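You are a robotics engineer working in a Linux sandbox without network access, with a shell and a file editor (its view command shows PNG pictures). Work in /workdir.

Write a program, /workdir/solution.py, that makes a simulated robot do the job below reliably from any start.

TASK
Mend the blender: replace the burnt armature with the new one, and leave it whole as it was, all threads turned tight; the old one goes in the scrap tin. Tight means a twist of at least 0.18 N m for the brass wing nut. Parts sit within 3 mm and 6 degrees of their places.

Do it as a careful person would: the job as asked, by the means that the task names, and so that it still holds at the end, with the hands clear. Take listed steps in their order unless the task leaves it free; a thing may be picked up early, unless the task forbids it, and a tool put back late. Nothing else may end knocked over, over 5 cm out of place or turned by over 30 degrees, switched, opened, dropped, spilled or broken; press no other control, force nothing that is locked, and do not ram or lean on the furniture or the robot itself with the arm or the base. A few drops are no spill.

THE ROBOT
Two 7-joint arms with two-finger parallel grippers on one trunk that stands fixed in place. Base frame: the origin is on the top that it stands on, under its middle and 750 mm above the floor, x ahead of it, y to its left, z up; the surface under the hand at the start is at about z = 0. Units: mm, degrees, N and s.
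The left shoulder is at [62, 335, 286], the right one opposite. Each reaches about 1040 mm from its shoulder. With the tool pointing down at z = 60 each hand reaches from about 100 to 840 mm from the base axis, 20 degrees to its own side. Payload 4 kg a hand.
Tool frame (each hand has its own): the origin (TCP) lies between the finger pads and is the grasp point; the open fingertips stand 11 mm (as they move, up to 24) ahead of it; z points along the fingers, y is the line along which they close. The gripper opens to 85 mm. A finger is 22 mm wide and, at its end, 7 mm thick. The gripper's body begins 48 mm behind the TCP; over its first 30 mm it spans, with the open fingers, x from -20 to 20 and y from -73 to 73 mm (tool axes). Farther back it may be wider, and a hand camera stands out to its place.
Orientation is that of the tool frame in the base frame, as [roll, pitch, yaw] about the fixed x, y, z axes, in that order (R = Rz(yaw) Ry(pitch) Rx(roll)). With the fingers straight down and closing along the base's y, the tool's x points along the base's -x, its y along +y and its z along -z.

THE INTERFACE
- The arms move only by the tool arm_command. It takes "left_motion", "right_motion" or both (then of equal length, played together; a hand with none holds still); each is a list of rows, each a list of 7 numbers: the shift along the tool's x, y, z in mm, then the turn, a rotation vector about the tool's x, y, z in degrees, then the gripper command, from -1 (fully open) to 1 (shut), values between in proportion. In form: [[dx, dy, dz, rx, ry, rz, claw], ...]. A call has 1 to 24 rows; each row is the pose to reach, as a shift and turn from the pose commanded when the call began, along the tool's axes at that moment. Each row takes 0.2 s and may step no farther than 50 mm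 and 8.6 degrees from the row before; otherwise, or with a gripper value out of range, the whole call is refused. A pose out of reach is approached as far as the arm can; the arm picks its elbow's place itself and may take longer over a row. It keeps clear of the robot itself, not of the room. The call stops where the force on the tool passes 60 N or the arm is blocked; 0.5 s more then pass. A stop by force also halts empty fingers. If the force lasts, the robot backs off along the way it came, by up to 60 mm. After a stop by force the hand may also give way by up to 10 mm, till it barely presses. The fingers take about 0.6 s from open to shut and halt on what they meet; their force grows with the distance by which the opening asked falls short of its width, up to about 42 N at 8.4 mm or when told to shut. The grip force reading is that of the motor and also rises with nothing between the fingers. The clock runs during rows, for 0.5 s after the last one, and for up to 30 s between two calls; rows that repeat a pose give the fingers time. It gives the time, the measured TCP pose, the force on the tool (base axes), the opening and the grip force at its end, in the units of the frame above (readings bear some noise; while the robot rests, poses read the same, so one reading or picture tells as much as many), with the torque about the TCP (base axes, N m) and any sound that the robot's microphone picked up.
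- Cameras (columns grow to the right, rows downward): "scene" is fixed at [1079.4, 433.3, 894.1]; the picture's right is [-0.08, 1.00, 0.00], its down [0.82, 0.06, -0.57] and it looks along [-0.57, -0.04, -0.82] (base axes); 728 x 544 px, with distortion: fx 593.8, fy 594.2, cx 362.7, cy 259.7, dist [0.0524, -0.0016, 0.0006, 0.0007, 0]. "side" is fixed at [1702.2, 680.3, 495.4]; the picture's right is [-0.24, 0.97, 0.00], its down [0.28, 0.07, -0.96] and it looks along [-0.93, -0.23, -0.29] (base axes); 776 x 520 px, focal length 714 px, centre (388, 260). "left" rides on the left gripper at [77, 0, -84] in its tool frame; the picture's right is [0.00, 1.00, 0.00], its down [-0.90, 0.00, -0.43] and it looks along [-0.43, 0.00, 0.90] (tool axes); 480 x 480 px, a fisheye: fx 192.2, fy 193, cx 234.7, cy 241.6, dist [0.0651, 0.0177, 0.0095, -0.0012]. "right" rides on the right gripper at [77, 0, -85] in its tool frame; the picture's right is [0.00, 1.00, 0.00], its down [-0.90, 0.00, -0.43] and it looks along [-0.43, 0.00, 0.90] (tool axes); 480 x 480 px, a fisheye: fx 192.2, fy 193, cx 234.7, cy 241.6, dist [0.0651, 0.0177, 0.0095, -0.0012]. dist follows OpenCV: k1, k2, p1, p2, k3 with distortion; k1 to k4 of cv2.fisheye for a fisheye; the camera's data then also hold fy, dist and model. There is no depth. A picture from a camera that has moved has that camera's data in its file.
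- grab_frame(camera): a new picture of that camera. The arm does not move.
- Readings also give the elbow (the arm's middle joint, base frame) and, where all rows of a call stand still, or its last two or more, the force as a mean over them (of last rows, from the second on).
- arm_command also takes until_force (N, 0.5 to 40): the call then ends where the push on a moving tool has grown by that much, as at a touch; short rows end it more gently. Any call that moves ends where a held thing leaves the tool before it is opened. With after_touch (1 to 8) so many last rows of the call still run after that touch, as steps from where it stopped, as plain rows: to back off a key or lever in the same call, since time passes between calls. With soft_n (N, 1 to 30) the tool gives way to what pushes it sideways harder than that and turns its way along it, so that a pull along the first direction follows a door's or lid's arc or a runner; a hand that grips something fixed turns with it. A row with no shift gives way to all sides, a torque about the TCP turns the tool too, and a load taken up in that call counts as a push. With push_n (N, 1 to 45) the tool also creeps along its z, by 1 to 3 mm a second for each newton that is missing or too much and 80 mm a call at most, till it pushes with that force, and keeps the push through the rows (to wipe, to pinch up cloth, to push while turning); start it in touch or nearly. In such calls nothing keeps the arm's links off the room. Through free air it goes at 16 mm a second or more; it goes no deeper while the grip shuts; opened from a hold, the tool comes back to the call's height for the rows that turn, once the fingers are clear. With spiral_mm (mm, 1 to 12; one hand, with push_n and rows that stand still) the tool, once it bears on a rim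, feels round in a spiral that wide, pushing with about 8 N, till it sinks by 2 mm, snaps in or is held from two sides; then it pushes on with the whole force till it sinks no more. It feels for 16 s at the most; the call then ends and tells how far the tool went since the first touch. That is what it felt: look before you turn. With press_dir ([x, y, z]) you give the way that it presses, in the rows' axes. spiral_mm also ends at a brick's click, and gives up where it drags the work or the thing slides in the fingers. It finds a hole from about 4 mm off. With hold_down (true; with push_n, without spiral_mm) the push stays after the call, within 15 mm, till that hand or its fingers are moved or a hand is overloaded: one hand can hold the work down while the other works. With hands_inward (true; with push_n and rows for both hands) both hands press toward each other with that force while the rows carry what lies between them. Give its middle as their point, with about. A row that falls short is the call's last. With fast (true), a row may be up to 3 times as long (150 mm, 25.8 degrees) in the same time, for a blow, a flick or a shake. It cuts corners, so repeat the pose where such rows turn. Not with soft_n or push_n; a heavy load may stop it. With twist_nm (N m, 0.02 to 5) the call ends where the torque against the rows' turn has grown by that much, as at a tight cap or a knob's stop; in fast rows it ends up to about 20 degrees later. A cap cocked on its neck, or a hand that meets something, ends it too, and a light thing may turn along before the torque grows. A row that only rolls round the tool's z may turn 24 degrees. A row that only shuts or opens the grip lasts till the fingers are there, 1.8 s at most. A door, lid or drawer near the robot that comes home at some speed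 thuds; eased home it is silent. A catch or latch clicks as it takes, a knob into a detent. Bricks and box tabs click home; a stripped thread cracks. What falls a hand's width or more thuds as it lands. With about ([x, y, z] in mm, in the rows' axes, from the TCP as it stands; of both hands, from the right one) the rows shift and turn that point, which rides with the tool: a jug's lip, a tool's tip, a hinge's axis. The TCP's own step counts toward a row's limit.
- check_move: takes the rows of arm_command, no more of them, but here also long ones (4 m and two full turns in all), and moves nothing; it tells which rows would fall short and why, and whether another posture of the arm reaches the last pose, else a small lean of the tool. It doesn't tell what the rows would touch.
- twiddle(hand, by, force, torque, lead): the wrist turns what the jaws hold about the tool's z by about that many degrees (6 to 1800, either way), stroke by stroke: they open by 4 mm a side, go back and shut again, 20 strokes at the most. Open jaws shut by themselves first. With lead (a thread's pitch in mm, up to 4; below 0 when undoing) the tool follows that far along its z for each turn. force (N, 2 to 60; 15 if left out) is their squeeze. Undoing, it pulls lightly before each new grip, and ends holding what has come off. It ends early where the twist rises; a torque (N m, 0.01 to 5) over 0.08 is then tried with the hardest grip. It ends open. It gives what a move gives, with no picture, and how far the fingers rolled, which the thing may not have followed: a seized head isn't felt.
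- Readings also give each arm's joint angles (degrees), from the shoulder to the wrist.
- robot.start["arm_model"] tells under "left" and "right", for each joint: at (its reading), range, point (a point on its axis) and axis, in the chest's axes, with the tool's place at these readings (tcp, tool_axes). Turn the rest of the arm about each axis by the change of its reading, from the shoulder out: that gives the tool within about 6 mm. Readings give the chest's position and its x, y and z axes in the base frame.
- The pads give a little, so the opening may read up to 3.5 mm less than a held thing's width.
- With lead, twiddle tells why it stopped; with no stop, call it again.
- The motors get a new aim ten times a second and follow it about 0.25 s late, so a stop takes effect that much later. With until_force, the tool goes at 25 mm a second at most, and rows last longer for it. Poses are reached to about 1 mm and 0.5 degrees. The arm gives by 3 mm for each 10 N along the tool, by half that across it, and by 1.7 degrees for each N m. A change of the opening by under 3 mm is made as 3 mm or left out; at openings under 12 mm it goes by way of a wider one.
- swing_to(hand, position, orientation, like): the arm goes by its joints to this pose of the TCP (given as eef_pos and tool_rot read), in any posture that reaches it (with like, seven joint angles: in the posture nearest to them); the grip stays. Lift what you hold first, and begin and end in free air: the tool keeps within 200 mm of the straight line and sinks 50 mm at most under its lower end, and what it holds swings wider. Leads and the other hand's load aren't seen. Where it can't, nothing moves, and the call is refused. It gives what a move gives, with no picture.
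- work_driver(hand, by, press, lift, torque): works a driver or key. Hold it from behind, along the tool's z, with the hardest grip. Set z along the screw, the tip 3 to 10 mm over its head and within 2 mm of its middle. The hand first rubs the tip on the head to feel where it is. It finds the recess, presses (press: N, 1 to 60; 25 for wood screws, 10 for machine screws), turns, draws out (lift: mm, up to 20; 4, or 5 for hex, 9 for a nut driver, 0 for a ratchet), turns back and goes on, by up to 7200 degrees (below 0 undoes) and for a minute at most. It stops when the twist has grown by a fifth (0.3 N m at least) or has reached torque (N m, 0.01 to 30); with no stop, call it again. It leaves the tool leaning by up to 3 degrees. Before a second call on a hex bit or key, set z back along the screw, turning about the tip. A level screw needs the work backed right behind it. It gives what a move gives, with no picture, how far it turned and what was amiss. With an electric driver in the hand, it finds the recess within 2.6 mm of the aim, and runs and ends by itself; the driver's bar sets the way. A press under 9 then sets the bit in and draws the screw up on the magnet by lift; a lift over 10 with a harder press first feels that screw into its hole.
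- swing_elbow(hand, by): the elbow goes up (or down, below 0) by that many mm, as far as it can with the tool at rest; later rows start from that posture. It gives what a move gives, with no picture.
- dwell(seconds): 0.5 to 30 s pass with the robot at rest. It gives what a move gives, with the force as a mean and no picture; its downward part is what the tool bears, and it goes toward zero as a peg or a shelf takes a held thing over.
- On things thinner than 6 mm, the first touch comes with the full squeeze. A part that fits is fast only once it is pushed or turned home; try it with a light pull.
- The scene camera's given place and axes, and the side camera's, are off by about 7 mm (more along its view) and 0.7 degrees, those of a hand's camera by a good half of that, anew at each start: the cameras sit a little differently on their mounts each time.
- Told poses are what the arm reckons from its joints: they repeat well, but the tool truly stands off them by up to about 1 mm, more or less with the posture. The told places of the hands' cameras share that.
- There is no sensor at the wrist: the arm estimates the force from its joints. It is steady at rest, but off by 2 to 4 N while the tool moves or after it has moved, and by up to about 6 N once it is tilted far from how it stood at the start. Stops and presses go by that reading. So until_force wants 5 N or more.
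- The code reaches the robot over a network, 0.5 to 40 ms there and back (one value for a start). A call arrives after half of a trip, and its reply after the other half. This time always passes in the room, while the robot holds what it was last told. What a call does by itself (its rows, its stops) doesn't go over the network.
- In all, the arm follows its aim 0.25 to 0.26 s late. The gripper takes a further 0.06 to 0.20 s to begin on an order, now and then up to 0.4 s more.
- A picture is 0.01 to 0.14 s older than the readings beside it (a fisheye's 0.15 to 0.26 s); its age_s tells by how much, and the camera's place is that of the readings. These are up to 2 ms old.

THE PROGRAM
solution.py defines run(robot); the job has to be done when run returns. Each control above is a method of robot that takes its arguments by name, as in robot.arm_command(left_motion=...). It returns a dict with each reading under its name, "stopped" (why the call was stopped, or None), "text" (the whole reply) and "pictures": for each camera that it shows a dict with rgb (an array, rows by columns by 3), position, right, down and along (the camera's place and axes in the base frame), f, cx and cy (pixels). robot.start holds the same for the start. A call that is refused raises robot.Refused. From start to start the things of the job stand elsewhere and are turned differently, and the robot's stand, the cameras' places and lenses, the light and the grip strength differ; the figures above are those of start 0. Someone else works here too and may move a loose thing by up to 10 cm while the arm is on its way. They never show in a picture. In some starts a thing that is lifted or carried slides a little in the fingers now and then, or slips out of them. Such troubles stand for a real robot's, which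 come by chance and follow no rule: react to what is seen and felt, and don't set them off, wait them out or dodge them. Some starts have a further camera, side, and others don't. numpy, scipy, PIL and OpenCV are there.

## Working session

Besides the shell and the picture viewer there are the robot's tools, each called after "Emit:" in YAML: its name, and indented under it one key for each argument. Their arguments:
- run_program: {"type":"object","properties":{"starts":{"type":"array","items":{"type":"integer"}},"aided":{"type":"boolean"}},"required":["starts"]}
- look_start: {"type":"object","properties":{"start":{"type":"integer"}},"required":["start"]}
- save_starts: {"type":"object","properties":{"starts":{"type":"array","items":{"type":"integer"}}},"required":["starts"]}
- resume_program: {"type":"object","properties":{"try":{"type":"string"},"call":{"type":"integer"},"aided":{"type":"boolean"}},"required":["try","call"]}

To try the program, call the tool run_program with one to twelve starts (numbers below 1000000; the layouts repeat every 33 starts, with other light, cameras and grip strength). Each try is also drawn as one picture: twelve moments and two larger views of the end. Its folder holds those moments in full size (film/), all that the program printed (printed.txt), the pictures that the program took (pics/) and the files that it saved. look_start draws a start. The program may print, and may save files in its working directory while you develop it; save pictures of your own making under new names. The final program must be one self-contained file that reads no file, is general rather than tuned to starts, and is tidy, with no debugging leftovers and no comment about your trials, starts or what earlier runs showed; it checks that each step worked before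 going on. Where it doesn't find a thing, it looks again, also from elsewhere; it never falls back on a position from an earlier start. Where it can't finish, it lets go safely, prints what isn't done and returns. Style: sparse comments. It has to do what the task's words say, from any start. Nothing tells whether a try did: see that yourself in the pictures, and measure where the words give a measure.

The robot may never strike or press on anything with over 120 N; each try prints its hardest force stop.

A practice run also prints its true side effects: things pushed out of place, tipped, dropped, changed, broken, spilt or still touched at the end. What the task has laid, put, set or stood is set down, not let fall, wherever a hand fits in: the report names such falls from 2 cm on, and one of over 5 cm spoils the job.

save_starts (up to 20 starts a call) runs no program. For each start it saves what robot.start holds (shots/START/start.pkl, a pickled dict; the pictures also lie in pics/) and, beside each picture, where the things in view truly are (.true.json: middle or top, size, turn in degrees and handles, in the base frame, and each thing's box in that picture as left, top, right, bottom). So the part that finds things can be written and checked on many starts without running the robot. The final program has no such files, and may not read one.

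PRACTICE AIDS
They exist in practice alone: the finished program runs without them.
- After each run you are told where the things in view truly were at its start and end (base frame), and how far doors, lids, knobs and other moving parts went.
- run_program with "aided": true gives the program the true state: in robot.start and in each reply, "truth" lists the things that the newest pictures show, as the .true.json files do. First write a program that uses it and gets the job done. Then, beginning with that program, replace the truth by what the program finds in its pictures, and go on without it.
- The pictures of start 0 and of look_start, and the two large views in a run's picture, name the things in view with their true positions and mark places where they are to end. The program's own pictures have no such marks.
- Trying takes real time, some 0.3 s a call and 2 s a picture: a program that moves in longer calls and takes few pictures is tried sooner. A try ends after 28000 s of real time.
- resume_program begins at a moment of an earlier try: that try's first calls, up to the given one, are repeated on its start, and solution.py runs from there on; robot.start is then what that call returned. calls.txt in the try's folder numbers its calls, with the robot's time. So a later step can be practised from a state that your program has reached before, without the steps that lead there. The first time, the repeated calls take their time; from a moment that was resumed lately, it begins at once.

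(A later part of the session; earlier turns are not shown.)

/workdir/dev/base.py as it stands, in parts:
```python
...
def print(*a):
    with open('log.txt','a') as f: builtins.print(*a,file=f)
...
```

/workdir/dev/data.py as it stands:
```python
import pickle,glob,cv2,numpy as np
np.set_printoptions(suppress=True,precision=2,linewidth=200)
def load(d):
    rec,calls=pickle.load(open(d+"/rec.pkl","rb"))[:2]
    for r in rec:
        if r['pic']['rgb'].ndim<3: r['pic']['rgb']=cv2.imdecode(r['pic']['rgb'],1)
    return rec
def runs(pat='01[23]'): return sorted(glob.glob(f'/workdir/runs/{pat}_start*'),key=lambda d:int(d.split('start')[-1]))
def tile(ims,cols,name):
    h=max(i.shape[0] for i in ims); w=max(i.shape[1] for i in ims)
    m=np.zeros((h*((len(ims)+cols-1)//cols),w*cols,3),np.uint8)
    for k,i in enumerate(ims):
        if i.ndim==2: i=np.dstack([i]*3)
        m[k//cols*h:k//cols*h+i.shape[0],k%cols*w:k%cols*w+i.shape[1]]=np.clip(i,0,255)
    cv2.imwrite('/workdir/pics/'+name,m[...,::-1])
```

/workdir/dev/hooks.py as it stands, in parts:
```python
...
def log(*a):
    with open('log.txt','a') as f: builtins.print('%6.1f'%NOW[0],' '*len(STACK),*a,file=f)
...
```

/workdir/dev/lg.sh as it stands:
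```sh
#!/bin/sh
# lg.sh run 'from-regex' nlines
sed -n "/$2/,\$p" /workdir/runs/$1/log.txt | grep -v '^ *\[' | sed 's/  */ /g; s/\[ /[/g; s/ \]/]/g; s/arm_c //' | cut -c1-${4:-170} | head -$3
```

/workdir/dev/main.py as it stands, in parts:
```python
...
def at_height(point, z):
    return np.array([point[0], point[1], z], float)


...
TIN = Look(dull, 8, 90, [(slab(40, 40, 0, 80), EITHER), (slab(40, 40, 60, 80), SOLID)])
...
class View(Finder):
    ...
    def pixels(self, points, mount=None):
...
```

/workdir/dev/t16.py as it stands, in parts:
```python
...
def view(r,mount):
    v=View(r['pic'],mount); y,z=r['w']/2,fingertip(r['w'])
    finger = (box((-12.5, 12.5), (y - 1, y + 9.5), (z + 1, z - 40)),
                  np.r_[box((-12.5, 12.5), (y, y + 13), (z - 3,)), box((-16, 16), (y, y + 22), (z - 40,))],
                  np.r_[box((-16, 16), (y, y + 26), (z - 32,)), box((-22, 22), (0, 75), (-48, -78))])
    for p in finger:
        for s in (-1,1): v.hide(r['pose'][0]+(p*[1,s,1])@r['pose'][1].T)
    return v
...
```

Emit:
run_program:
  starts: [0,1,2,3,4,5,6,7]
  aided: true

```text
start 0: the program ran to its end; ended at 2017 s after 1068 calls; force stops 0; side effects: none; picture: runs/023_start0/film.png
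truly, at the start (base frame, mm): new armature middle [430.0, 277.0, 78.0], turned 80.0 degrees; cream cooling fan middle [595.0, 494.0, 106.0], turned 45.0 degrees; top bracket middle [595.0, 494.0, 108.0], turned 45.0 degrees; red water slinger middle [595.0, 494.0, 138.0], turned 45.0 degrees; black jar coupler middle [595.0, 494.0, 155.0], turned 45.0 degrees; brass wing nut middle [571.0, 470.0, 132.0], turned 45.0 degrees; brass wing nut middle [619.0, 518.0, 132.0], turned 45.0 degrees; burnt armature middle [595.0, 494.0, 90.0], turned 45.0 degrees; mixer tray top [771.0, 657.0, 4.0], turned 45.0 degrees; blender leaflet middle [331.0, 659.0, 133.0], turned 37.0 degrees; blender motor frame middle [595.0, 494.0, 69.0], turned 45.0 degrees; wooden armature block middle [430.0, 277.0, 12.0], turned 80.0 degrees
truly, at the end (base frame, mm): new armature middle [595.0, 495.0, 90.0], turned 80.0 degrees; cream cooling fan middle [595.0, 495.0, 106.0], turned 53.0 degrees; top bracket middle [431.0, 532.0, 11.0], turned 167.0 degrees; red water slinger middle [455.0, 516.0, 31.0], turned 100.0 degrees; black jar coupler middle [595.0, 495.0, 154.0], turned -124.0 degrees; brass wing nut middle [565.0, 619.0, 8.0], turned 130.0 degrees; brass wing nut middle [619.0, 518.0, 132.0], turned 89.0 degrees; burnt armature middle [757.0, 651.0, 51.0], turned 56.0 degrees; mixer tray top [771.0, 657.0, 4.0], turned 45.0 degrees; blender motor frame middle [595.0, 494.0, 69.0], turned 45.0 degrees; scrap tin middle [771.0, 657.0, 40.0], turned 45.0 degrees; blender leaflet middle [331.0, 659.0, 133.0], turned 37.0 degrees; wooden armature block middle [430.0, 277.0, 12.0], turned 80.0 degrees
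The blender is mended.

start 1: the program ran to its end; ended at 3020 s after 1841 calls; force stops 0; side effects: mixer frame was pushed out of place; picture: runs/023_start1/film.png
truly, at the start (base frame, mm): new armature middle [322.0, 375.0, 78.0], turned 33.0 degrees; cream cooling fan middle [595.0, 494.0, 106.0], turned 45.0 degrees; top bracket middle [595.0, 494.0, 108.0], turned 45.0 degrees; red water slinger middle [595.0, 494.0, 138.0], turned 45.0 degrees; black jar coupler middle [595.0, 494.0, 155.0], turned 45.0 degrees; brass wing nut middle [571.0, 470.0, 132.0], turned 45.0 degrees; brass wing nut middle [619.0, 518.0, 132.0], turned 45.0 degrees; burnt armature middle [595.0, 494.0, 90.0], turned 45.0 degrees; mixer tray top [771.0, 657.0, 4.0], turned 45.0 degrees; blender leaflet middle [417.0, 726.0, 133.0], turned 42.0 degrees
truly, at the end (base frame, mm): 
The blender is mended.

start 2: the program ran to its end; ended at 2159 s after 1143 calls; force stops 0; side effects: none; picture: runs/023_start2/film.png
truly, at the start (base frame, mm): new armature middle [550.0, 286.0, 78.0], turned 78.0 degrees; cream cooling fan middle [595.0, 494.0, 106.0], turned 45.0 degrees; top bracket middle [595.0, 494.0, 108.0], turned 45.0 degrees; red water slinger middle [595.0, 494.0, 138.0], turned 45.0 degrees; black jar coupler middle [595.0, 494.0, 155.0], turned 45.0 degrees; brass wing nut middle [571.0, 470.0, 132.0], turned 45.0 degrees; brass wing nut middle [619.0, 518.0, 132.0], turned 45.0 degrees; burnt armature middle [595.0, 494.0, 90.0], turned 45.0 degrees; mixer tray top [771.0, 657.0, 4.0], turned 45.0 degrees; blender motor frame middle [595.0, 494.0, 69.0], turned 45.0 degrees; wooden armature block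 middle [550.0, 286.0, 12.0], turned 78.0 degrees; blender leaflet middle [440.0, 801.0, 133.0], turned 58.0 degrees
truly, at the end (base frame, mm): new armature middle [595.0, 495.0, 90.0], turned 78.0 degrees; cream cooling fan middle [595.0, 495.0, 106.0], turned -99.0 degrees; top bracket middle [595.0, 495.0, 108.0], turned 45.0 degrees; red water slinger middle [595.0, 495.0, 138.0], turned 48.0 degrees; black jar coupler middle [596.0, 495.0, 155.0], turned 43.0 degrees; brass wing nut middle [571.0, 470.0, 132.0], turned -124.0 degrees; brass wing nut middle [457.0, 519.0, 6.0], turned 165.0 degrees; burnt armature middle [751.0, 659.0, 52.0], turned 57.0 degrees; mixer tray top [768.0, 658.0, 4.0], turned 44.0 degrees; blender motor frame middle [595.0, 494.0, 69.0], turned 45.0 degrees; wooden armature block middle [550.0, 287.0, 12.0], turned 78.0 degrees; scrap tin middle [768.0, 658.0, 40.0], turned 44.0 degrees; blender leaflet middle [440.0, 802.0, 133.0], turned 58.0 degrees
The blender is mended.

start 3: the program ran to its end; ended at 2061 s after 1126 calls; force stops 0; side effects: none; picture: runs/023_start3/film.png
truly, at the start (base frame, mm): new armature middle [417.0, 331.0, 78.0], turned 9.0 degrees; cream cooling fan middle [595.0, 494.0, 106.0], turned 45.0 degrees; top bracket middle [595.0, 494.0, 108.0], turned 45.0 degrees; red water slinger middle [595.0, 494.0, 138.0], turned 45.0 degrees; black jar coupler middle [595.0, 494.0, 155.0], turned 45.0 degrees; brass wing nut middle [571.0, 470.0, 132.0], turned 45.0 degrees; brass wing nut middle [619.0, 518.0, 132.0], turned 45.0 degrees; burnt armature middle [595.0, 494.0, 90.0], turned 45.0 degrees; mixer tray top [771.0, 657.0, 4.0], turned 45.0 degrees; blender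 leaflet middle [426.0, 771.0, 133.0], turned 44.0 degrees; blender motor frame middle [595.0, 494.0, 69.0], turned 45.0 degrees; wooden armature block middle [417.0, 331.0, 12.0], turned 9.0 degrees
truly, at the end (base frame, mm): new armature middle [589.0, 490.0, 90.0], turned 11.0 degrees; cream cooling fan middle [589.0, 490.0, 106.0], turned 6.0 degrees; top bracket middle [589.0, 490.0, 108.0], turned 47.0 degrees; red water slinger middle [589.0, 490.0, 138.0], turned -15.0 degrees; black jar coupler middle [589.0, 491.0, 155.0], turned 1.0 degrees; brass wing nut middle [565.0, 465.0, 132.0], turned 48.0 degrees; brass wing nut middle [612.0, 515.0, 132.0], turned 178.0 degrees; burnt armature middle [757.0, 650.0, 51.0], turned 55.0 degrees; mixer tray top [771.0, 657.0, 4.0], turned 45.0 degrees; blender motor frame middle [589.0, 490.0, 69.0], turned 47.0 degrees; scrap tin middle [771.0, 657.0, 40.0], turned 45.0 degrees; wooden armature block middle [417.0, 331.0, 12.0], turned 9.0 degrees; blender leaflet middle [425.0, 772.0, 133.0], turned 43.0 degrees
The blender is mended.

start 4: the program ran to its end; ended at 3865 s after 2212 calls; force stops 0; side effects: mixer coupler on the floor; picture: runs/023_start4/film.png
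truly, at the start (base frame, mm): new armature middle [455.0, 280.0, 78.0], turned 85.0 degrees; cream cooling fan middle [595.0, 494.0, 106.0], turned 45.0 degrees; top bracket middle [595.0, 494.0, 108.0], turned 45.0 degrees; red water slinger middle [595.0, 494.0, 138.0], turned 45.0 degrees; black jar coupler middle [595.0, 494.0, 155.0], turned 45.0 degrees; brass wing nut middle [571.0, 470.0, 132.0], turned 45.0 degrees; brass wing nut middle [619.0, 518.0, 132.0], turned 45.0 degrees; burnt armature middle [595.0, 494.0, 90.0], turned 45.0 degrees; mixer tray top [771.0, 657.0, 4.0], turned 45.0 degrees; wooden armature block middle [455.0, 280.0, 12.0], turned 85.0 degrees
truly, at the end (base frame, mm): new armature middle [592.0, 500.0, 90.0], turned 100.0 degrees; cream cooling fan middle [592.0, 527.0, 106.0], turned -10.0 degrees; top bracket middle [592.0, 500.0, 117.0], turned 61.0 degrees; red water slinger middle [591.0, 500.0, 147.0], turned 68.0 degrees; black jar coupler middle [454.0, 673.0, -734.0], turned 9.0 degrees; brass wing nut middle [576.0, 471.0, 139.0], turned 106.0 degrees; brass wing nut middle [608.0, 530.0, 142.0], turned 30.0 degrees; burnt armature middle [759.0, 651.0, 50.0], turned -76.0 degrees; mixer tray top [771.0, 657.0, 4.0], turned 45.0 degrees; blender motor frame middle [592.0, 501.0, 69.0], turned 61.0 degrees; blender leaflet middle [524.0, 722.0, 133.0], turned 36.0 degrees; scrap tin middle [771.0, 657.0, 40.0], turned 45.0 degrees; wooden armature block middle [455.0, 280.0, 12.0], turned 85.0 degrees
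The blender is mended.

start 5: the program ran to its end; ended at 2414 s after 1348 calls; force stops 0; side effects: mixer bridge on the floor; picture: runs/023_start5/film.png
truly, at the start (base frame, mm): new armature middle [370.0, 333.0, 78.0], turned 63.0 degrees; cream cooling fan middle [595.0, 494.0, 106.0], turned 45.0 degrees; top bracket middle [595.0, 494.0, 108.0], turned 45.0 degrees; red water slinger middle [595.0, 494.0, 138.0], turned 45.0 degrees; black jar coupler middle [595.0, 494.0, 155.0], turned 45.0 degrees; brass wing nut middle [571.0, 470.0, 132.0], turned 45.0 degrees; brass wing nut middle [619.0, 518.0, 132.0], turned 45.0 degrees; burnt armature middle [595.0, 494.0, 90.0], turned 45.0 degrees; mixer tray top [771.0, 657.0, 4.0], turned 45.0 degrees; blender leaflet middle [434.0, 728.0, 133.0], turned 46.0 degrees; blender motor frame middle [595.0, 494.0, 69.0], turned 45.0 degrees; wooden armature block middle [370.0, 333.0, 12.0], turned 63.0 degrees
truly, at the end (base frame, mm): new armature middle [584.0, 483.0, 90.0], turned 66.0 degrees; cream cooling fan middle [584.0, 484.0, 106.0], turned 147.0 degrees; top bracket middle [1204.0, 280.0, -739.0], turned 111.0 degrees; red water slinger middle [583.0, 484.0, 120.0], turned 157.0 degrees; black jar coupler middle [584.0, 484.0, 154.0], turned 38.0 degrees; brass wing nut middle [561.0, 458.0, 132.0], turned 91.0 degrees; brass wing nut middle [606.0, 508.0, 138.0], turned -4.0 degrees; burnt armature middle [745.0, 655.0, 56.0], turned 41.0 degrees; mixer tray top [770.0, 656.0, 4.0], turned 46.0 degrees; blender motor frame middle [584.0, 483.0, 69.0], turned 48.0 degrees; blender leaflet middle [434.0, 728.0, 133.0], turned 46.0 degrees; scrap tin middle [770.0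, 656.0, 40.0], turned 46.0 degrees; wooden armature block middle [369.0, 333.0, 12.0], turned 63.0 degrees
The blender is mended.

start 6: the program ran to its end; ended at 2618 s after 1479 calls; force stops 0; side effects: none; picture: runs/023_start6/film.png
truly, at the start (base frame, mm): new armature middle [464.0, 343.0, 78.0], turned 74.0 degrees; cream cooling fan middle [595.0, 494.0, 106.0], turned 45.0 degrees; top bracket middle [595.0, 494.0, 108.0], turned 45.0 degrees; red water slinger middle [595.0, 494.0, 138.0], turned 45.0 degrees; black jar coupler middle [595.0, 494.0, 155.0], turned 45.0 degrees; brass wing nut middle [571.0, 470.0, 132.0], turned 45.0 degrees; brass wing nut middle [619.0, 518.0, 132.0], turned 45.0 degrees; burnt armature middle [595.0, 494.0, 90.0], turned 45.0 degrees; mixer tray top [771.0, 657.0, 4.0], turned 45.0 degrees; blender leaflet middle [368.0, 605.0, 133.0], turned 59.0 degrees; blender motor frame middle [595.0, 494.0, 69.0], turned 45.0 degrees; wooden armature block middle [464.0, 343.0, 12.0], turned 74.0 degrees
truly, at the end (base frame, mm): new armature middle [549.0, 497.0, 90.0], turned 134.0 degrees; cream cooling fan middle [549.0, 497.0, 106.0], turned -56.0 degrees; top bracket middle [591.0, 672.0, 11.0], turned -161.0 degrees; red water slinger middle [549.0, 497.0, 120.0], turned 39.0 degrees; black jar coupler middle [549.0, 497.0, 155.0], turned 105.0 degrees; brass wing nut middle [558.0, 463.0, 132.0], turned 126.0 degrees; brass wing nut middle [541.0, 529.0, 138.0], turned -46.0 degrees; burnt armature middle [748.0, 659.0, 53.0], turned 64.0 degrees; mixer tray top [767.0, 658.0, 4.0], turned 44.0 degrees; blender motor frame middle [549.0, 496.0, 69.0], turned 104.0 degrees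; blender leaflet middle [368.0, 605.0, 133.0], turned 59.0 degrees; wooden armature block middle [464.0, 344.0, 12.0], turned 74.0 degrees; scrap tin middle [767.0, 658.0, 40.0], turned 44.0 degrees
The blender is mended.

start 7: the program ran to its end; ended at 2229 s after 1170 calls; force stops 0; side effects: mixer coupler on the floor; picture: runs/023_start7/film.png
truly, at the start (base frame, mm): new armature middle [428.0, 310.0, 78.0], turned 58.0 degrees; cream cooling fan middle [595.0, 494.0, 106.0], turned 45.0 degrees; top bracket middle [595.0, 494.0, 108.0], turned 45.0 degrees; red water slinger middle [595.0, 494.0, 138.0], turned 45.0 degrees; black jar coupler middle [595.0, 494.0, 155.0], turned 45.0 degrees; brass wing nut middle [571.0, 470.0, 132.0], turned 45.0 degrees; brass wing nut middle [619.0, 518.0, 132.0], turned 45.0 degrees; burnt armature middle [595.0, 494.0, 90.0], turned 45.0 degrees; mixer tray top [771.0, 657.0, 4.0], turned 45.0 degrees; blender leaflet middle [437.0, 699.0, 133.0], turned 49.0 degrees; blender motor frame middle [595.0, 494.0, 69.0], turned 45.0 degrees; wooden armature block middle [428.0, 310.0, 12.0], turned 58.0 degrees
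truly, at the end (base frame, mm): new armature middle [595.0, 494.0, 90.0], turned 57.0 degrees; cream cooling fan middle [595.0, 494.0, 106.0], turned 45.0 degrees; top bracket middle [595.0, 495.0, 108.0], turned 45.0 degrees; red water slinger middle [594.0, 494.0, 138.0], turned -42.0 degrees; black jar coupler middle [1927.0, 123.0, -734.0], turned 72.0 degrees; brass wing nut middle [524.0, 307.0, 6.0], turned -164.0 degrees; brass wing nut middle [619.0, 518.0, 132.0], turned -128.0 degrees; burnt armature middle [748.0, 654.0, 54.0], turned 42.0 degrees; mixer tray top [769.0, 656.0, 4.0], turned 47.0 degrees; blender leaflet middle [438.0, 700.0, 133.0], turned 50.0 degrees; blender motor frame middle [594.0, 494.0, 69.0], turned 45.0 degrees; wooden armature block middle [428.0, 310.0, 12.0], turned 58.0 degrees
The blender is mended.
```

```bash
cd /workdir && cat > dev/dr.sh <<'E'
#!/bin/sh
# one line for each deliberate drop
for d in /workdir/runs/$1_start*; do echo "== ${d##*/}"; awk '/DROP/{l=$0; gsub(/ +/," ",l); sub(/DROP /,"",l); gsub(/\.[0-9]?/,"",l); s=l} /FOUND/{l=$0; sub(/ \[.*/,"",l); n=split(l,a," "); t=$0; if(sub(/.*\], /,"",t)) sub(/\).*/,"",t); else t="?"; s=s" "(-a[n])((t==-a[n])?"":"/"t)} /check_motor +False/{s=s" MOVED"} /EMPTY TIN/{print} /RESULT/{l=$0; sub(/.*RESULT /,"",l); if(l~/^ok/) l="ok"; print s" => "l; s=""}' $d/log.txt | sed 's/water //g; s/wing //g; s/cooling //g; s/jar //g; s/top //g; s/\.0//g'; done
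E
chmod +x dev/dr.sh; dev/dr.sh 023
```

```text
== 023_start0
 75 coupler park [644 411 200 ] 90 0 => ok
 198 slinger park [554 534 200 ] 0/180 => ok
 366 first nut park [484 404 86] 0 => ok
 636 second nut seen_in_hand [554 634 46] 0 => ok
 696 bracket park [469 494 228 ] 80/62 80/? 80/? 80/? 80/? 80/? 80/? 80/? 80/? 80/? 80/? => FAILED bracket the bracket could not be stood up []
1380 fan is_bare [544 349 206 ] 0/? => ok
 => ok
 => ok
1505 fan insert [594 494 183] => ok
1589 second nut lay_down [624 635 116] 0/? => ok
1812 first nut put_on [565 467 200 ] => FAILED first nut the rows must be a list of 1 to 24 entries []
1879 slinger put_on [521 549 200 ] => FAILED slinger the slinger is nowhere to be seen [([455, 516, 31], 170)]
1935 coupler put_on [648 382 200 ] 0 => ok
== 023_start1
 78 coupler park [552 534 200 ] 0/? => ok
 136 slinger seen_in_hand [654 394 45] 0/? => ok
 317 first nut park [549 624 61] 0/? => ok
 491 second nut lift_off [618 518 200 ] MOVED => ok
 588 bracket lift_off [587 501 200] => ok
 626 fan lift_off [587 501 206 ] 180/34 0/? => ok
 => ok
 => ok
 832 fan insert [587 501 189] => ok
 874 bracket put_on [587 501 228 ] => ok
 968 second nut put_on [441 337 200 ] 90/? 0/? 0/? 0/? 0/? 0/? 0/? 0/? 0/? => FAILED second nut the second nut could not be stood up []
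1473 first nut insert [567 474 152] MOVED MOVED MOVED MOVED MOVED MOVED MOVED MOVED MOVED MOVED MOVED MOVED MOVED MOVED MOVED MOVED MOVED MOVED MOVED MOVED => ok
2870 slinger put_on [509 413 200 ] 0/? => ok
2997 coupler lay_down [486 571 136] => FAILED coupler row 1 steps farther than a row can; nothing moved []
== 023_start2
 81 coupler park [515 574 56] 0 => ok
 143 slinger park [655 394 75] 0 => ok
 312 first nut park [486 427 200 ] 0 0 0 => ok
 602 second nut park [513 535 200 ] 128 128 128 128 128 128 128 128 128 => FAILED second nut the second nut could not be stood up [([498, 401, 8], 0), ([456, 519, 6], 128)]
1202 bracket lift_off [595 494 228 ] => ok
1245 fan park [577 604 206 ] 0/11 0 => ok
 => ok
 => ok
1418 fan put_on [579 643 140] 0 => ok
1500 bracket put_on [405 424 228 ] 80 80 0 => ok
1718 first nut put_on [536 436 200 ] 90 0 => ok
1995 slinger put_on [655 394 111] 0 => ok
2077 coupler seen_in_hand [523 581 46] 0 => ok
== 023_start3
 73 coupler park [515 574 200 ] 0 => ok
 131 slinger park [655 394 85] 0 => ok
 313 first nut seen_in_hand [525 614 46] 0 => ok
 496 second nut touch [450 479 40] 0 => ok
 553 bracket park [572 409 228 ] 80 80 0 => ok
 749 fan park [435 554 161] 139 180 180 180/177 139 0 => ok
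 => ok
 => ok
1181 fan check_motor [595 494 206 ] 0 => ok
1283 bracket insert [595 494 185] => ok
1337 second nut check_motor [619 518 200 ] MOVED => ok
1563 first nut put_on [560 485 200 ] 90 90 0 => ok
1939 slinger put_on [642 408 200 ] 0 => ok
2019 coupler put_on [589 489 200 ] => ok
== 023_start4
 76 coupler park [599 486 200 ] => FAILED coupler the coupler is nowhere to be seen [([454, 673, -734], 90)]
 475 slinger seen_in_hand [649 394 45] 0 => ok
 646 first nut park [507 406 200 ] 0 90 90 90 0 => ok
1071 second nut lift_off [618 518 200 ] MOVED => ok
1167 bracket lift_off [591 500 194] => ok
1208 fan park [542 433 206 ] 0 0 => ok
 => ok
 => ok
1438 fan check_motor [591 500 206 ] => FAILED fan the fan is nowhere to be seen [([596, 529, 106], 90)]
1757 bracket seen_in_hand [392 390 76 ] 0 => FAILED bracket the bracket is nowhere to be seen [([592, 500, 117], 2)]
2344 second nut lay_down [543 366 91] 0 => FAILED second nut the second nut is nowhere to be seen [([605, 309, 8], 0), ([608, 530, 142], 2)]
2943 first nut put_on [590 392 200 ] 90 0 => FAILED first nut the first nut is nowhere to be seen [([576, 471, 139], 2), ([609, 530, 142], 2)]
3688 slinger seen_in_hand [648 394 45] 0 => FAILED slinger the slinger does not go on [([591, 500, 147], 2)]
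== 023_start5
 80 coupler is_bare [514 574 200 ] 0 => ok
 132 slinger park [635 419 200 ] 90 0 => ok
 369 first nut park [494 394 76] 0 => ok
 547 second nut park [449 479 200 ] 0 0 => ok
 670 bracket park [534 299 116 ] => FAILED bracket the bracket is nowhere to be seen [([1204, 280, -739], 80)]
1139 fan park [434 444 161] 0 => ok
 => ok
 => ok
1261 fan put_on [464 456 206 ] 180/? 139/90 139/90 0 => ok
1613 second nut insert [618 518 173] MOVED MOVED => FAILED second nut the second nut is nowhere to be seen [([496, 394, 8], 0), ([606, 508, 138], 0)]
1971 first nut touch [480 559 83] 0 => ok
2192 slinger put_on [648 390 89] 0 => FAILED slinger the slinger is nowhere to be seen [([583, 484, 120], 0)]
2328 coupler put_on [551 575 134] 0 => ok
== 023_start6
 78 coupler is_bare [654 393 200 ] 0 => ok
 128 slinger park [548 590 200 ] 0 => ok
 294 first nut lift_off [570 469 200 ] MOVED => ok
 568 second nut park [669 476 46] 0 => ok
 623 bracket lift_off [549 496 221] => ok
 664 fan park [523 333 206 ] 0/12 0 => ok
 => ok
 => ok
 864 fan put_on [512 244 206 ] 0 => ok
1012 bracket seen_in_hand [614 662 76] 80 80 80 80 80 80 80 80 80 => FAILED bracket the bracket could not be stood up [([591, 672, 11], 80)]
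1642 second nut insert [540 529 169] => FAILED second nut the second nut is nowhere to be seen [([590, 343, 8], 0), ([541, 529, 138], 0)]
2128 first nut put_on [573 403 200 ] 90 0 => ok
2441 slinger lay_down [666 498 114] 0 => FAILED slinger the slinger is nowhere to be seen [([549, 497, 120], 0)]
2580 coupler insert [549 496 190] => ok
== 023_start7
 79 coupler park [654 394 76] 0 => ok
 140 slinger park [584 349 85] 90 0 => ok
 372 first nut park [473 477 200 ] 128 128 128 128 128 128 128 128 128 => FAILED first nut the first nut could not be stood up [([524, 307, 6], 128), ([619, 518, 132], 0)]
1091 second nut park [469 419 86] 0 => ok
1145 bracket lift_off [594 494 214] => ok
1184 fan lift_off [594 494 192] => ok
 => ok
 => ok
1299 fan insert [594 494 198 ] => ok
1342 bracket put_on [551 478 228 ] 80 80 0 => ok
1669 second nut lay_down [455 449 154] 0 => ok
1923 slinger check_motor [594 494 200 ] => ok
1962 coupler put_on [594 494 200 ] => FAILED coupler the arm does not get through [([1927, 123, -734], 90)]
```

```bash
cd /workdir && dev/lg.sh 023_start1 ' 491.* DROP' 34 150 | grep -v -E 'pic|swing'; echo; dev/lg.sh 023_start6 ' 294.* DROP' 50 150 | grep -v -E 'pic|swing' | tail -32
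```

```text
 491.8 DROP second wing nut lift_off [618.6 518.3 200.]
 494.1 . #255 [618.8 518.1 200.] y-112 F [2.5 -0.2 -0.4] Tz -0.19 w 17.2 g0 
 494.1 EXC lift_off Slipped('a part has slipped out of the fingers')
 494.1 > retrieve second wing nut
 496.1 . #256 [618.8 518.1 200.] y-112 F [2.6 -0.5 -0.5] Tz -0.18 w 22.1 g0 
 496.1 > lift_off second wing nut
 496.8 . #257 [618.8 518.1 200.] y-112 F [2.5 -0.3 -0.3] Tz -0.19 w 22.1 g0 
 497.6 . #258 [619.3 517.9 200.3] y-134 F [1.8 -1.2 1.2] Tz -0.16 w 22.1 g0 
 498.5 . #259 [619.3 518. 200.3] y-134 F [1.8 -1.1 0.8] Tz -0.24 w 22.1 g0 
 498.5 = check_motor True
 498.5 > unscrew second wing nut
 499.3 . #261 [619.3 518. 200.2] y-134 F [1.9 -1. 0.8] Tz -0.23 w 22.1 g0 
 500.0 . #262 [619.3 518. 200.2] y-134 F [2. -0.9 1.] Tz -0.23 w 22.1 g0 
 501.0 . #263 [619.3 518. 200.2] y-134 F [1.9 -0.9 0.8] Tz -0.23 w 22.1 g0 
 501.0 = check_motor True
 502.0 . #265 [619.3 518. 200.2] y-134 F [1.9 -1.2 0.7] Tz -0.24 w 22.1 g0 
 502.0 = locate brass_on_steel [618.6 518.3 130.] 3 0.25 <0.54 [619.3 518.1 130.] 43.5>
 502.0 = wings second wing nut 43.50
 506.0 . #267 [618.7 518.7 173.6] y-294 F [-0.4 -1.6 -0.6] Tz -0.03 w 22.1 g0 
 507.5 . #268 [619. 517.6 156.5] y-294 F [0.5 -1. 0.9] Tz -0.24 w 22.1 g0 
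 508.6 . #269 [618.6 517.6 156.5] y-294 F [-1. -1. 1.5] Tz -0.16 w 12.8 g26 
 511.3 . #270 [624.4 518.6 161.3] y-177 F [0.5 -2.3 -1.] Tz -0.12 w 4.0 g0 STOP !! ['stopped in row 7 (left hand): the held thing left the tool; the c
 512.5 . #271 [623.7 517.9 162.3] y-177 F [2.1 -2.7 1.7] Tz -0.19 w 22.1 g0 
 514.9 . #272 [618.1 518.4 199.5] y-135 F [2.2 -2.1 -0.9] Tz -0.08 w 22.1 g0 
 516.5 . #274 [618.5 518.5 199.9] y-135 F [2.2 -1.9 -1.2] Tz -0.08 w 22.1 g0 
 516.5 > measure_motor <0.13 [594.8 494. 0.] 225.6>
 520.1 . #276 [594.7 493.5 340.4] y-73 F [0. -2.3 -0.2] Tz -0.08 w 22.1 g0 
 521.0 . #277 [594.8 493.7 340.2] y-73 F [-0.1 -2.2 -0.2] Tz -0.09 w 22.1 g0 

 301.7 . #166 [570.8 469.6 200.] y-135 F [-0.1 0.5 0.] Tz -0.09 w 22.1 g0 
 301.7 = check_motor True
 301.7 > unscrew first wing nut
 302.5 . #168 [570.8 469.6 200.] y-135 F [-0.1 0.5 0.] Tz -0.09 w 22.1 g0 
 305.3 . #169 [570.7 469.5 199.6] y-315 F [-0.1 1.2 -0.2] Tz 0.04 w 22.1 g0 
 306.3 . #170 [571.1 469.2 199.5] y-315 F [-1.3 0. -0.3] Tz 0.02 w 22.1 g0 
 306.3 = check_motor True
 307.2 . #172 [571.1 469.2 199.5] y-315 F [-1.3 0. -0.3] Tz 0.02 w 22.1 g0 
 307.2 = locate brass_on_steel [570.8 469.7 130.] 3 0.25 <0.59 [571. 470.5 130.] 43.0>
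 307.2 = wings first wing nut 43.00
 309.4 . #174 [571.2 470.3 173.5] y-294 F [-0.5 0.3 0.6] Tz 0.0 w 22.1 g0 
 310.9 . #175 [570.6 469.6 156.5] y-294 F [-0.3 0.6 1.3] Tz 0.13 w 22.1 g0 
 311.9 . #176 [570.7 469.8 156.7] y-294 F [-0.4 0.8 1.3] Tz 0.11 w 12.8 g31 
 314.6 . #177 [579. 464.6 159.6] y-169 F [2.9 -1. -1.3] Tz -0.01 w 4.0 g0 STOP !! ['stopped in row 7 (left hand): the held thing left the tool; the co
 315.8 . #178 [579.8 459.5 160.1] y-170 F [2.9 -6.9 -1.] Tz -0.02 w 21.6 g0 
 320.7 . #179 [568.8 471. 200.] y-315 F [0.4 0. 0.3] Tz 0.12 w 22.1 g0 
 322.3 . #181 [571. 469.5 199.9] y-315 F [0.2 0.2 0.8] Tz 0.01 w 22.1 g0 
 322.3 > measure_motor <0.15 [594.7 493.9 0.] -134.7>
 327.7 . #183 [584.7 483.6 339.9] y-174 F [-0.4 -0.5 -0.1] Tz 0.11 w 22.1 g0 
 331.0 . #184 [594.9 493.8 340.] y-73 F [0.3 -0.4 0.5] Tz -0.07 w 22.1 g0 
 331.9 . #185 [594.9 493.7 340.3] y-73 F [0.2 -0.3 0.6] Tz -0.05 w 22.1 g0 
 331.9 = locate bluish [594.7 493.9 0.] 120 1.50 <0.72 [585.7 483.4 0.] 36.0>
 333.6 . #187 [585.4 483.6 340.2] y-54 F [0.3 0.9 -0.4] Tz 0.04 w 22.1 g0 
 334.5 . #188 [585.6 483.6 340.2] y-54 F [0.3 0.9 -0.4] Tz 0.06 w 22.1 g0 
 336.2 . #190 [586. 483.2 339.7] y-144 F [0.4 0.1 0.3] Tz 0.1 w 22.1 g0 
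 337.2 . #191 [586. 483.2 339.6] y-144 F [-0.2 -0.3 0.3] Tz 0.11 w 22.1 g0 
 339.2 . #193 [585.2 483.7 339.4] y-234 F [0.8 0. 0.2] Tz 0.09 w 22.1 g0 
 340.1 . #194 [585.4 483.7 339.5] y-234 F [0.8 -0.1 0.2] Tz 0.09 w 22.1 g0 
 341.9 . #196 [586. 483.4 340.2] y-306 F [0.4 0.3 0.6] Tz 0.0 w 22.1 g0 
 342.8 . #197 [586. 483.3 340.] y-306 F [0.3 0.5 0.3] Tz -0.01 w 22.1 g0 
 342.8 = locate bluish [585.7 483.4 0.] 30 1 <0.70 [585.7 482.4 0.] 36.0>
 342.8 = locate bluish [585.7 483.4 0.] 30 1 <0.68 [585.7 483.4 0.] 36.0>
```

```bash
cd /workdir && cd dev && cat > t44.py <<'E'
from data import *
from main import *
from t16 import view
ims=[]
for d,t0,t1 in (('023_start1',500,517),('023_start6',305,323),('023_start3',1340,1362),('023_start1',1475,1500)):
    rec=load('/workdir/runs/'+d); rs=[r for r in rec if t0<r['t']<t1]
    for r in (rs[1],rs[-1]):
        v=view(r,r['mount']); c=v.pixels(at_height(r['pose'][0],130)).astype(int)
        ims.append(cv2.resize(r['pic']['rgb'][c[1]-80:c[1]+80,c[0]-80:c[0]+80],None,fx=2,fy=2,interpolation=cv2.INTER_CUBIC))
        print(d,r['t'],[(t['name'][-5:],t['centre'],t.get('turn',t.get('yaw')),t['tilt']) for t in r['truth'] if 'nut' in t['name'] and t['centre'][2]>10 or 'frame' in t['name']])
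tile(ims,4,'a.png')
E
python t44.py; ./lg.sh 023_start3 '1337.* DROP' 40 150 | grep -v -E 'pic|swing' | sed -n '16,26p';  ./lg.sh 023_start1 '1473.* DROP' 50 150 | grep -v -E 'pic|swing' | sed -n '1,3p;17,32p'
```

```text
023_start1 502.0 []
023_start1 516.5 []
023_start6 307.2 [('g nut', [571.0, 470.0, 138.0], 42.0, 0), ('g nut', [619.0, 518.0, 132.0], 45.0, 0), ('frame', [595.0, 494.0, 69.0], 45.0, 0)]
023_start6 322.3 [('g nut', [558.0, 464.0, 138.0], 37.0, 0), ('g nut', [613.0, 504.0, 132.0], 36.0, 0), ('frame', [585.0, 484.0, 69.0], 36.0, 0)]
023_start3 1345.9 [('g nut', [619.0, 518.0, 138.0], 96.0, 0), ('frame', [595.0, 494.0, 69.0], 45.0, 0)]
023_start3 1360.3 [('g nut', [611.0, 514.0, 138.0], 133.0, 0), ('frame', [588.0, 490.0, 69.0], 47.0, 0)]
023_start1 1486.1 []
023_start1 1487.1 []
1346.8 . #725 [619.8 518.5 200.5] y-135 F [0.7 0.8 0.9] Tz -0.17 w 22.0 g0 
1346.8 = locate brass_on_steel [619.5 518.3 130.] 3 0.25 <0.62 [619.5 518.6 130.] 94.0>
1346.8 = wings second wing nut 94.00
1350.1 . #727 [619.8 518.9 173.5] y-243 F [1.6 1. 0.9] Tz -0.08 w 22.0 g0 
1351.6 . #728 [619.3 518.1 156.3] y-243 F [0.5 0.9 1.] Tz -0.05 w 22.0 g0 
1352.5 . #729 [619.1 518. 156.4] y-243 F [-0.9 0.6 1.3] Tz -0.05 w 12.9 g25 
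1355.0 . #730 [624.3 530.2 163.4] y-115 F [4. 5.9 -3.2] Tz -0.25 w 4.6 g0 STOP !! ['stopped in row 7 (left hand): the held thing left the tool; the co
1356.9 . #731 [624.5 530.2 163.8] y-115 F [1.2 1.9 0.7] Tz -0.11 w 22.4 g0 
1358.6 . #732 [618.1 515.3 200.7] y-135 F [0.9 1.1 -0.2] Tz -0.23 w 22.4 g0 
1360.3 . #734 [619.6 517.9 200.4] y-135 F [0.9 1.1 0.3] Tz -0.2 w 22.4 g0 
1360.3 > measure_motor <0.18 [595.4 494.3 0.] 224.9>
1473.2 DROP first wing nut insert [567.2 474.3 152.3]
1475.8 . #789 [566.5 475. 152.2] y-104 F [1.2 -2.5 1.] Tz 0.03 w 17.2 g0 
1475.8 EXC insert Slipped('a part has slipped out of the fingers')
1487.1 = locate brass_on_steel [567.2 474.3 130.] 3 0.25 <0.60 [567.2 474.5 130.] 96.0>
1487.1 = wings first wing nut 96.00
1489.8 . #801 [566.8 474.2 173.7] y-241 F [0.7 -1.4 1.8] Tz 0.05 w 22.1 g0 
1491.4 . #802 [566.7 474.3 156.] y-242 F [1.4 -1.9 0.] Tz -0.05 w 22.1 g0 
1492.3 . #803 [567. 474.4 156.2] y-242 F [2.2 -1.5 -0.1] Tz -0.1 w 12.4 g26 
1494.8 . #804 [570.3 481.3 162.6] y-119 F [1.9 -0.5 1.2] Tz -0.2 w 3.6 g0 STOP !! ['stopped in row 7 (left hand): the held thing left the tool; the co
1496.0 . #805 [570.7 480.9 162.7] y-120 F [4. 0. 3.6] Tz 0.03 w 22.9 g0 
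1501.4 . #806 [567.3 474.7 200.1] y-291 F [3. -2.4 0.5] Tz 0.03 w 22.5 g0 
1502.5 . #807 [567.3 473.9 199.4] y-306 F [1.9 0. -1.1] Tz -0.01 w 22.5 g0 
1504.3 . #809 [567.1 474.3 200.1] y-306 F [2.4 -0.1 -1.1] Tz -0.15 w 22.5 g0 
1504.3 > measure_motor <0.12 [587.3 501.7 0.] 233.7>
1509.7 . #811 [579.3 490.6 339.8] y-165 F [-0.1 -2.8 1.7] Tz -0.12 w 22.5 g0 
1512.8 . #812 [587.3 501.7 340.4] y-72 F [-0.3 -3.5 -0.1] Tz 0.05 w 22.5 g0 
1513.7 . #813 [587.3 501.7 340.6] y-72 F [-0.4 -3.6 -0.1] Tz 0.04 w 22.5 g0 
1513.7 = locate bluish [587.3 501.7 0.] 120 1.50 <0.80 [576.8 497.2 0.] 52.0>
1515.8 . #815 [576.6 497.1 340.1] y-38 F [0.4 0.1 -0.3] Tz -0.07 w 22.5 g0 
```

View /workdir/pics/a.png

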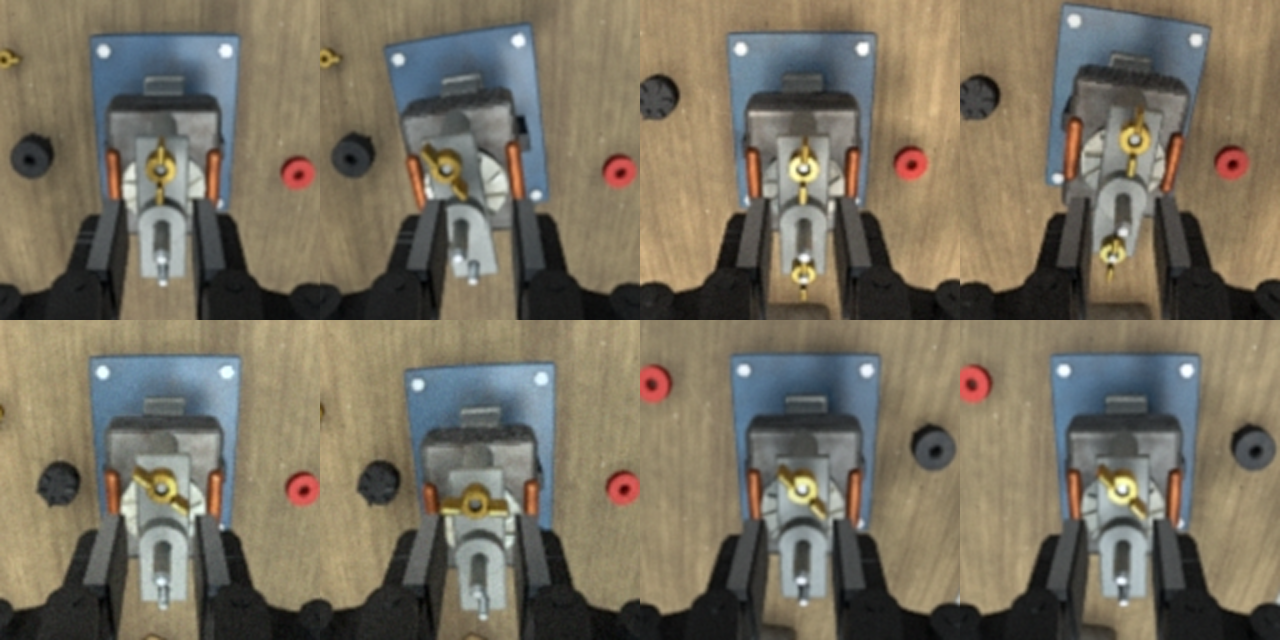

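```bash
cd /workdir && f(){ sed 's/  */ /g; s/\[ /[/g; s/ \]/]/g; s/arm_c //' | cut -c1-110; }; grep -B9 '= unscrew True' runs/023_start1/log.txt | f; echo; for d in runs/022_start*; do awk '/> unscrew/{n=0; u=1} u&&/ g[2-4][0-9]/{n++} /= unscrew/{printf "%d ",n; u=0}' $d/log.txt; done; echo; grep 'left the tool' runs/023_start1/log.txt | f | tail -8
```

```text
 294.4 . #158 [571. 469.4 155.2] y-292 F [0. -1.9 0.5] Tz -0.01 w 22.1 g0 
 295.3 . #159 [570.5 469.7 155.2] y-292 F [-2.4 -1.7 0.4] Tz -0.05 w 12.8 g27 
 298.2 . #160 [570.8 470.2 155.4] y-111 F [-2.1 1.1 -0.1] Tz 0.05 w 12.8 g26 
 302.4 . #161 [570.9 469.4 173.4] y-292 F [2.1 -1.1 -0.8] Tz 0.05 w 22.1 g0 
 304.0 . #162 [571.3 469.5 155.8] y-292 F [2.7 -1.6 -0.2] Tz -0.08 w 22.1 g0 
 304.9 . #163 [570.6 469.9 155.6] y-292 F [0.1 -0.9 0.3] Tz -0.12 w 12.8 g26 
 307.7 . #164 [571.2 469.6 161.6] y-112 F [-2.8 2.6 -2.1] Tz -0.23 w 12.8 g27 
 308.4 . #165 [571.2 469.7 160.] y-112 F [-3.4 1.5 2.1] Tz 0.08 w 12.8 g27 
 309.6 . #166 [571.4 469.3 161.1] y-111 F [-3.1 2.1 -2.2] Tz -0.03 w 12.8 g20 
 309.6 = unscrew True
--
 476.0 . #246 [618.5 518.4 155.] y-292 F [1.3 -0.8 0.1] Tz -0.09 w 22.1 g0 
 477.1 . #247 [618.8 518.3 155.1] y-292 F [2.8 -1.1 0.2] Tz -0.08 w 12.8 g27 
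 480.1 . #248 [618.7 517.9 155.5] y-112 F [0.3 0.7 -0.2] Tz -0.08 w 12.8 g27 
 484.1 . #249 [619.1 518. 173.3] y-292 F [0.4 -2.1 -0.5] Tz -0.2 w 22.1 g0 
 485.6 . #250 [619.2 518.5 155.9] y-292 F [0.3 -0.1 0.9] Tz 0.11 w 22.1 g0 
 486.5 . #251 [618.9 518.6 156.] y-292 F [-1.1 0.3 1.9] Tz 0.08 w 12.8 g27 
 489.5 . #252 [619.9 517.4 162.7] y-112 F [0.2 -2.1 2.8] Tz -0.05 w 12.8 g27 
 490.2 . #253 [619.8 517.4 162.6] y-112 F [-0.6 -2.8 7.5] Tz -0.04 w 12.8 g28 
 491.8 . #254 [620. 517.1 162.9] y-112 F [0.4 -1.1 2.5] Tz -0.15 w 12.8 g20 
 491.8 = unscrew True
--
 551.7 . pic 54
 551.7 = locate brass_on_steel [607.4 529.1 130.] 3 0.25 <0.60 [607.2 529.9 130.] 81.5>
 551.7 = wings second wing nut 81.50
 555.3 . #308 [606.9 529.4 173.3] y-256 F [1.1 -0.8 0.1] Tz -0.15 w 22.1 g0 
 556.8 . #309 [607.2 529.1 155.9] y-256 F [-0.2 -2.3 1.4] Tz 0.14 w 22.1 g0 
 558.0 . #310 [607.2 529.1 155.9] y-256 F [-0.2 -2.4 1.7] Tz 0.13 w 12.8 g26 
 560.6 . #311 [607.2 528.8 160.6] y-112 F [0. 0.1 0.5] Tz -0.16 w 12.8 g26 
 561.4 . #312 [607.5 529.3 156.4] y-112 F [1.5 2. -6.] Tz -0.04 w 12.8 g27 
 562.6 . #313 [607.6 529.4 156.1] y-112 F [0.3 0.3 -2.7] Tz -0.08 w 12.8 g20 
 562.6 = unscrew True
--
2658.4 . pic 377
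2658.4 = locate brass_on_steel [352.3 407.5 130.] 3 0.25 <0.62 [352.1 407.8 130.] 84.5>
2658.4 = wings first wing nut 84.50
2661.3 . #1637 [352.8 407.6 173.6] y-253 F [1.9 -1.7 2.] Tz 0.0 w 22.5 g0 
2662.8 . #1638 [352.3 407.7 156.1] y-253 F [3.3 -1.9 1.4] Tz 0.03 w 22.5 g0 
2663.9 . #1639 [352.2 407.6 156.2] y-253 F [2.9 -2.2 1.6] Tz 0.0 w 12.8 g30 
2666.5 . #1640 [352.2 407.8 160.7] y-116 F [1.1 -1.1 1.9] Tz 0.15 w 12.8 g30 
2667.2 . #1641 [352.1 408.3 156.7] y-116 F [0.5 -0.5 1.] Tz 0.11 w 12.8 g31 
2668.4 . #1642 [352.1 408.2 156.7] y-116 F [0.2 0.5 1.9] Tz 0.13 w 12.8 g21 
2668.4 = unscrew True

25 25 26 26 25 26 26 26 26 26 26 26 25 25 26 26 25 25 26 26 26 26 26 26 
2174.5 . #1288 [443.3 432.3 163.6] y-124 F [1.2 -3.3 2.9] Tz -0.1 w 3.1 g0 STOP !! ['stopped in row 7 (left ha
2236.4 . #1332 [430.9 428.1 163.6] y-123 F [0.3 -2.5 1.6] Tz 0.02 w 4.0 g0 STOP !! ['stopped in row 7 (left ha
2297.8 . #1376 [421.8 426.4 161.8] y-133 F [2.2 0.4 2.] Tz -0.13 w 4.4 g0 STOP !! ['stopped in row 6 (left han
2358.9 . #1420 [411.2 422.6 161.7] y-137 F [3.1 -0.6 2.1] Tz -0.07 w 4.4 g0 STOP !! ['stopped in row 6 (left h
2420.1 . #1464 [400.4 420.8 162.2] y-136 F [0.9 -2.5 3.] Tz 0.03 w 4.0 g0 STOP !! ['stopped in row 6 (left han
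2481.2 . #1508 [386.3 416.3 163.7] y-134 F [-0.2 -2. 2.4] Tz 0.11 w 4.0 g0 STOP !! ['stopped in row 6 (left ha
2543.1 . #1552 [374.8 412.8 163.6] y-136 F [1.3 -2.4 1.7] Tz -0.12 w 4.0 g0 STOP !! ['stopped in row 6 (left h
2604.6 . #1596 [365.7 412.1 163.7] y-137 F [2.3 -1.9 1.3] Tz -0.01 w 3.6 g0 STOP !! ['stopped in row 6 (left h
```

```bash
cd /workdir && for d in runs/022_start*; do grep -B3 '= unscrew True' $d/log.txt | grep '#' | sed 's/  */ /g; s/\[ /[/g; s/ \]/]/g' | awk '{gsub(/[\[\]]/,""); printf "z%s F%s w%s %s | ",$7,$12,$16,$17; if(NR%6==0) print ""}'; done; cd dev; python - <<'E'
import pickle
c=pickle.load(open('/workdir/runs/023_start1/rec.pkl','rb'))[1]
for x in c:
    if 't' in x and 489<x['t']<491 or 't' in x and 511<x['t']<512: print([l for l in x['text'].split('\n') if not l.startswith(('right','chest'))])
E
```

```text
z161.7 F0.8 w12.8 g30 | z156.9 F2.5 w12.8 g30 | z156.9 F1. w12.8 g19 | z163.1 F3.6 w12.8 g29 | z163. F7.2 w12.8 g29 | z163.2 F2. w12.8 g19 | 
z162.8 F3. w12.8 g32 | z162.5 F8.6 w12.8 g32 | z162.6 F1.8 w12.8 g21 | z163. F2.6 w12.8 g32 | z163. F7.1 w12.8 g32 | z162.9 F0.2 w12.8 g21 | 
z161.3 F1.1 w12.9 g30 | z156.6 F1.2 w12.9 g30 | z156.6 F1.3 w12.9 g19 | z160.5 F0.8 w12.9 g30 | z156.9 F1.8 w12.9 g31 | z156.9 F1. w12.9 g20 | 
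z159.2 F0.5 w12.8 g35 | z157.9 F3.6 w12.8 g35 | z158. F4.5 w12.8 g22 | z159.8 F0.6 w12.8 g34 | z157.6 F2.8 w12.8 g34 | z157.6 F4.1 w12.8 g22 | 
z161.4 F0.1 w12.8 g26 | z159.5 F2.7 w12.8 g26 | z160.8 F0.4 w12.8 g20 | z162.3 F3. w12.8 g26 | z162.2 F10.3 w12.8 g26 | z162.1 F1. w12.8 g20 | 
z162.7 F0.8 w12.7 g34 | z156.5 F0.6 w12.7 g34 | z156.5 F0.4 w12.7 g22 | z163.7 F2.8 w12.7 g36 | z163.7 F7.8 w12.7 g35 | z163.7 F0.6 w12.7 g22 | 
z162.8 F0.7 w12.7 g36 | z162.6 F6.1 w12.7 g37 | z162.8 F-0.5 w12.7 g19 | z163. F3.4 w12.7 g37 | z163. F7.7 w12.7 g36 | z163. F-0.6 w12.7 g19 | 
z163. F2.1 w12.9 g27 | z156.4 F1.7 w12.9 g28 | z156.4 F1.1 w12.9 g21 | z163.1 F1.6 w12.9 g28 | z163.1 F6.3 w12.9 g28 | z163.2 F-1.5 w12.9 g21 | 
z162. F4.1 w12.8 g25 | z156.4 F1.4 w12.8 g25 | z156.4 F1.8 w12.8 g19 | z162.7 F2.5 w12.8 g25 | z162.7 F7.5 w12.8 g24 | z162.9 F0.6 w12.8 g18 | 
z162.4 F1. w12.8 g27 | z162.2 F6.7 w12.8 g27 | z162.2 F-0.7 w12.8 g20 | z159.3 F0.7 w12.8 g26 | z156.4 F3.3 w12.8 g26 | z156.4 F4.1 w12.8 g20 | 
z163. F2.3 w13.0 g26 | z156.1 F1.4 w13.0 g27 | z156.1 F2.6 w13.0 g20 | z163.2 F1.6 w13.0 g26 | z162.8 F4.3 w13.0 g26 | z162.7 F0.8 w13.0 g20 | 
z161. F-4.8 w12.8 g31 | z159.5 F-1.3 w12.8 g30 | z160. F-3.2 w12.8 g20 | z162.1 F-2. w12.8 g30 | z156.6 F1. w12.8 g30 | z156.6 F0.7 w12.8 g20 | 
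['t: 489.5', 'left_eef_pos: [619.9, 517.4, 162.7]', 'left_tool_rot: [179.9, -0.2, 68.3]', 'left_ft_force: [0.2, -2.1, 2.8]', 'left_wrist_torque: [0.11, 0.12, -0.05]', 'left_opening: 12.8', 'left_grasp_force: 27.0', 'left_joint angles: [4.7, 51.6, 51.7, 67.7, -39.1, 77.4, -25.0]', 'left_elbow: [391.9, 310.9, 543.0]', "left joints allow a turn about the tool's z of: [250.0, -160.0]"]
['t: 490.2', 'left_eef_pos: [619.8, 517.4, 162.6]', 'left_tool_rot: [179.7, -0.2, 68.3]', 'left_ft_force: [-0.6, -2.8, 7.5]', 'left_wrist_torque: [0.09, 0.18, -0.04]', 'left_opening: 12.8', 'left_grasp_force: 27.5', 'left_joint angles: [4.7, 51.5, 51.6, 67.9, -39.1, 77.2, -24.9]', 'left_elbow: [392.2, 311.0, 544.0]', "left joints allow a turn about the tool's z of: [250.0, -160.0]"]
['t: 511.3', 'left_eef_pos: [624.4, 518.6, 161.3]', 'left_tool_rot: [179.8, -1.1, 3.1]', 'left_ft_force: [0.5, -2.3, -1.0]', 'left_wrist_torque: [0.29, -0.17, -0.12]', 'left_opening: 4.0', 'left_grasp_force: 0.0', 'left_joint angles: [-13.5, 44.9, 11.1, 66.7, -9.0, 68.3, 21.5]', 'left_elbow: [348.2, 404.9, 583.0]', "left joints allow a turn about the tool's z of: [190.0, -220.0]", 'stopped in row 7 (left hand): the held thing left the tool; the commanded pose is now the measured one']
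```

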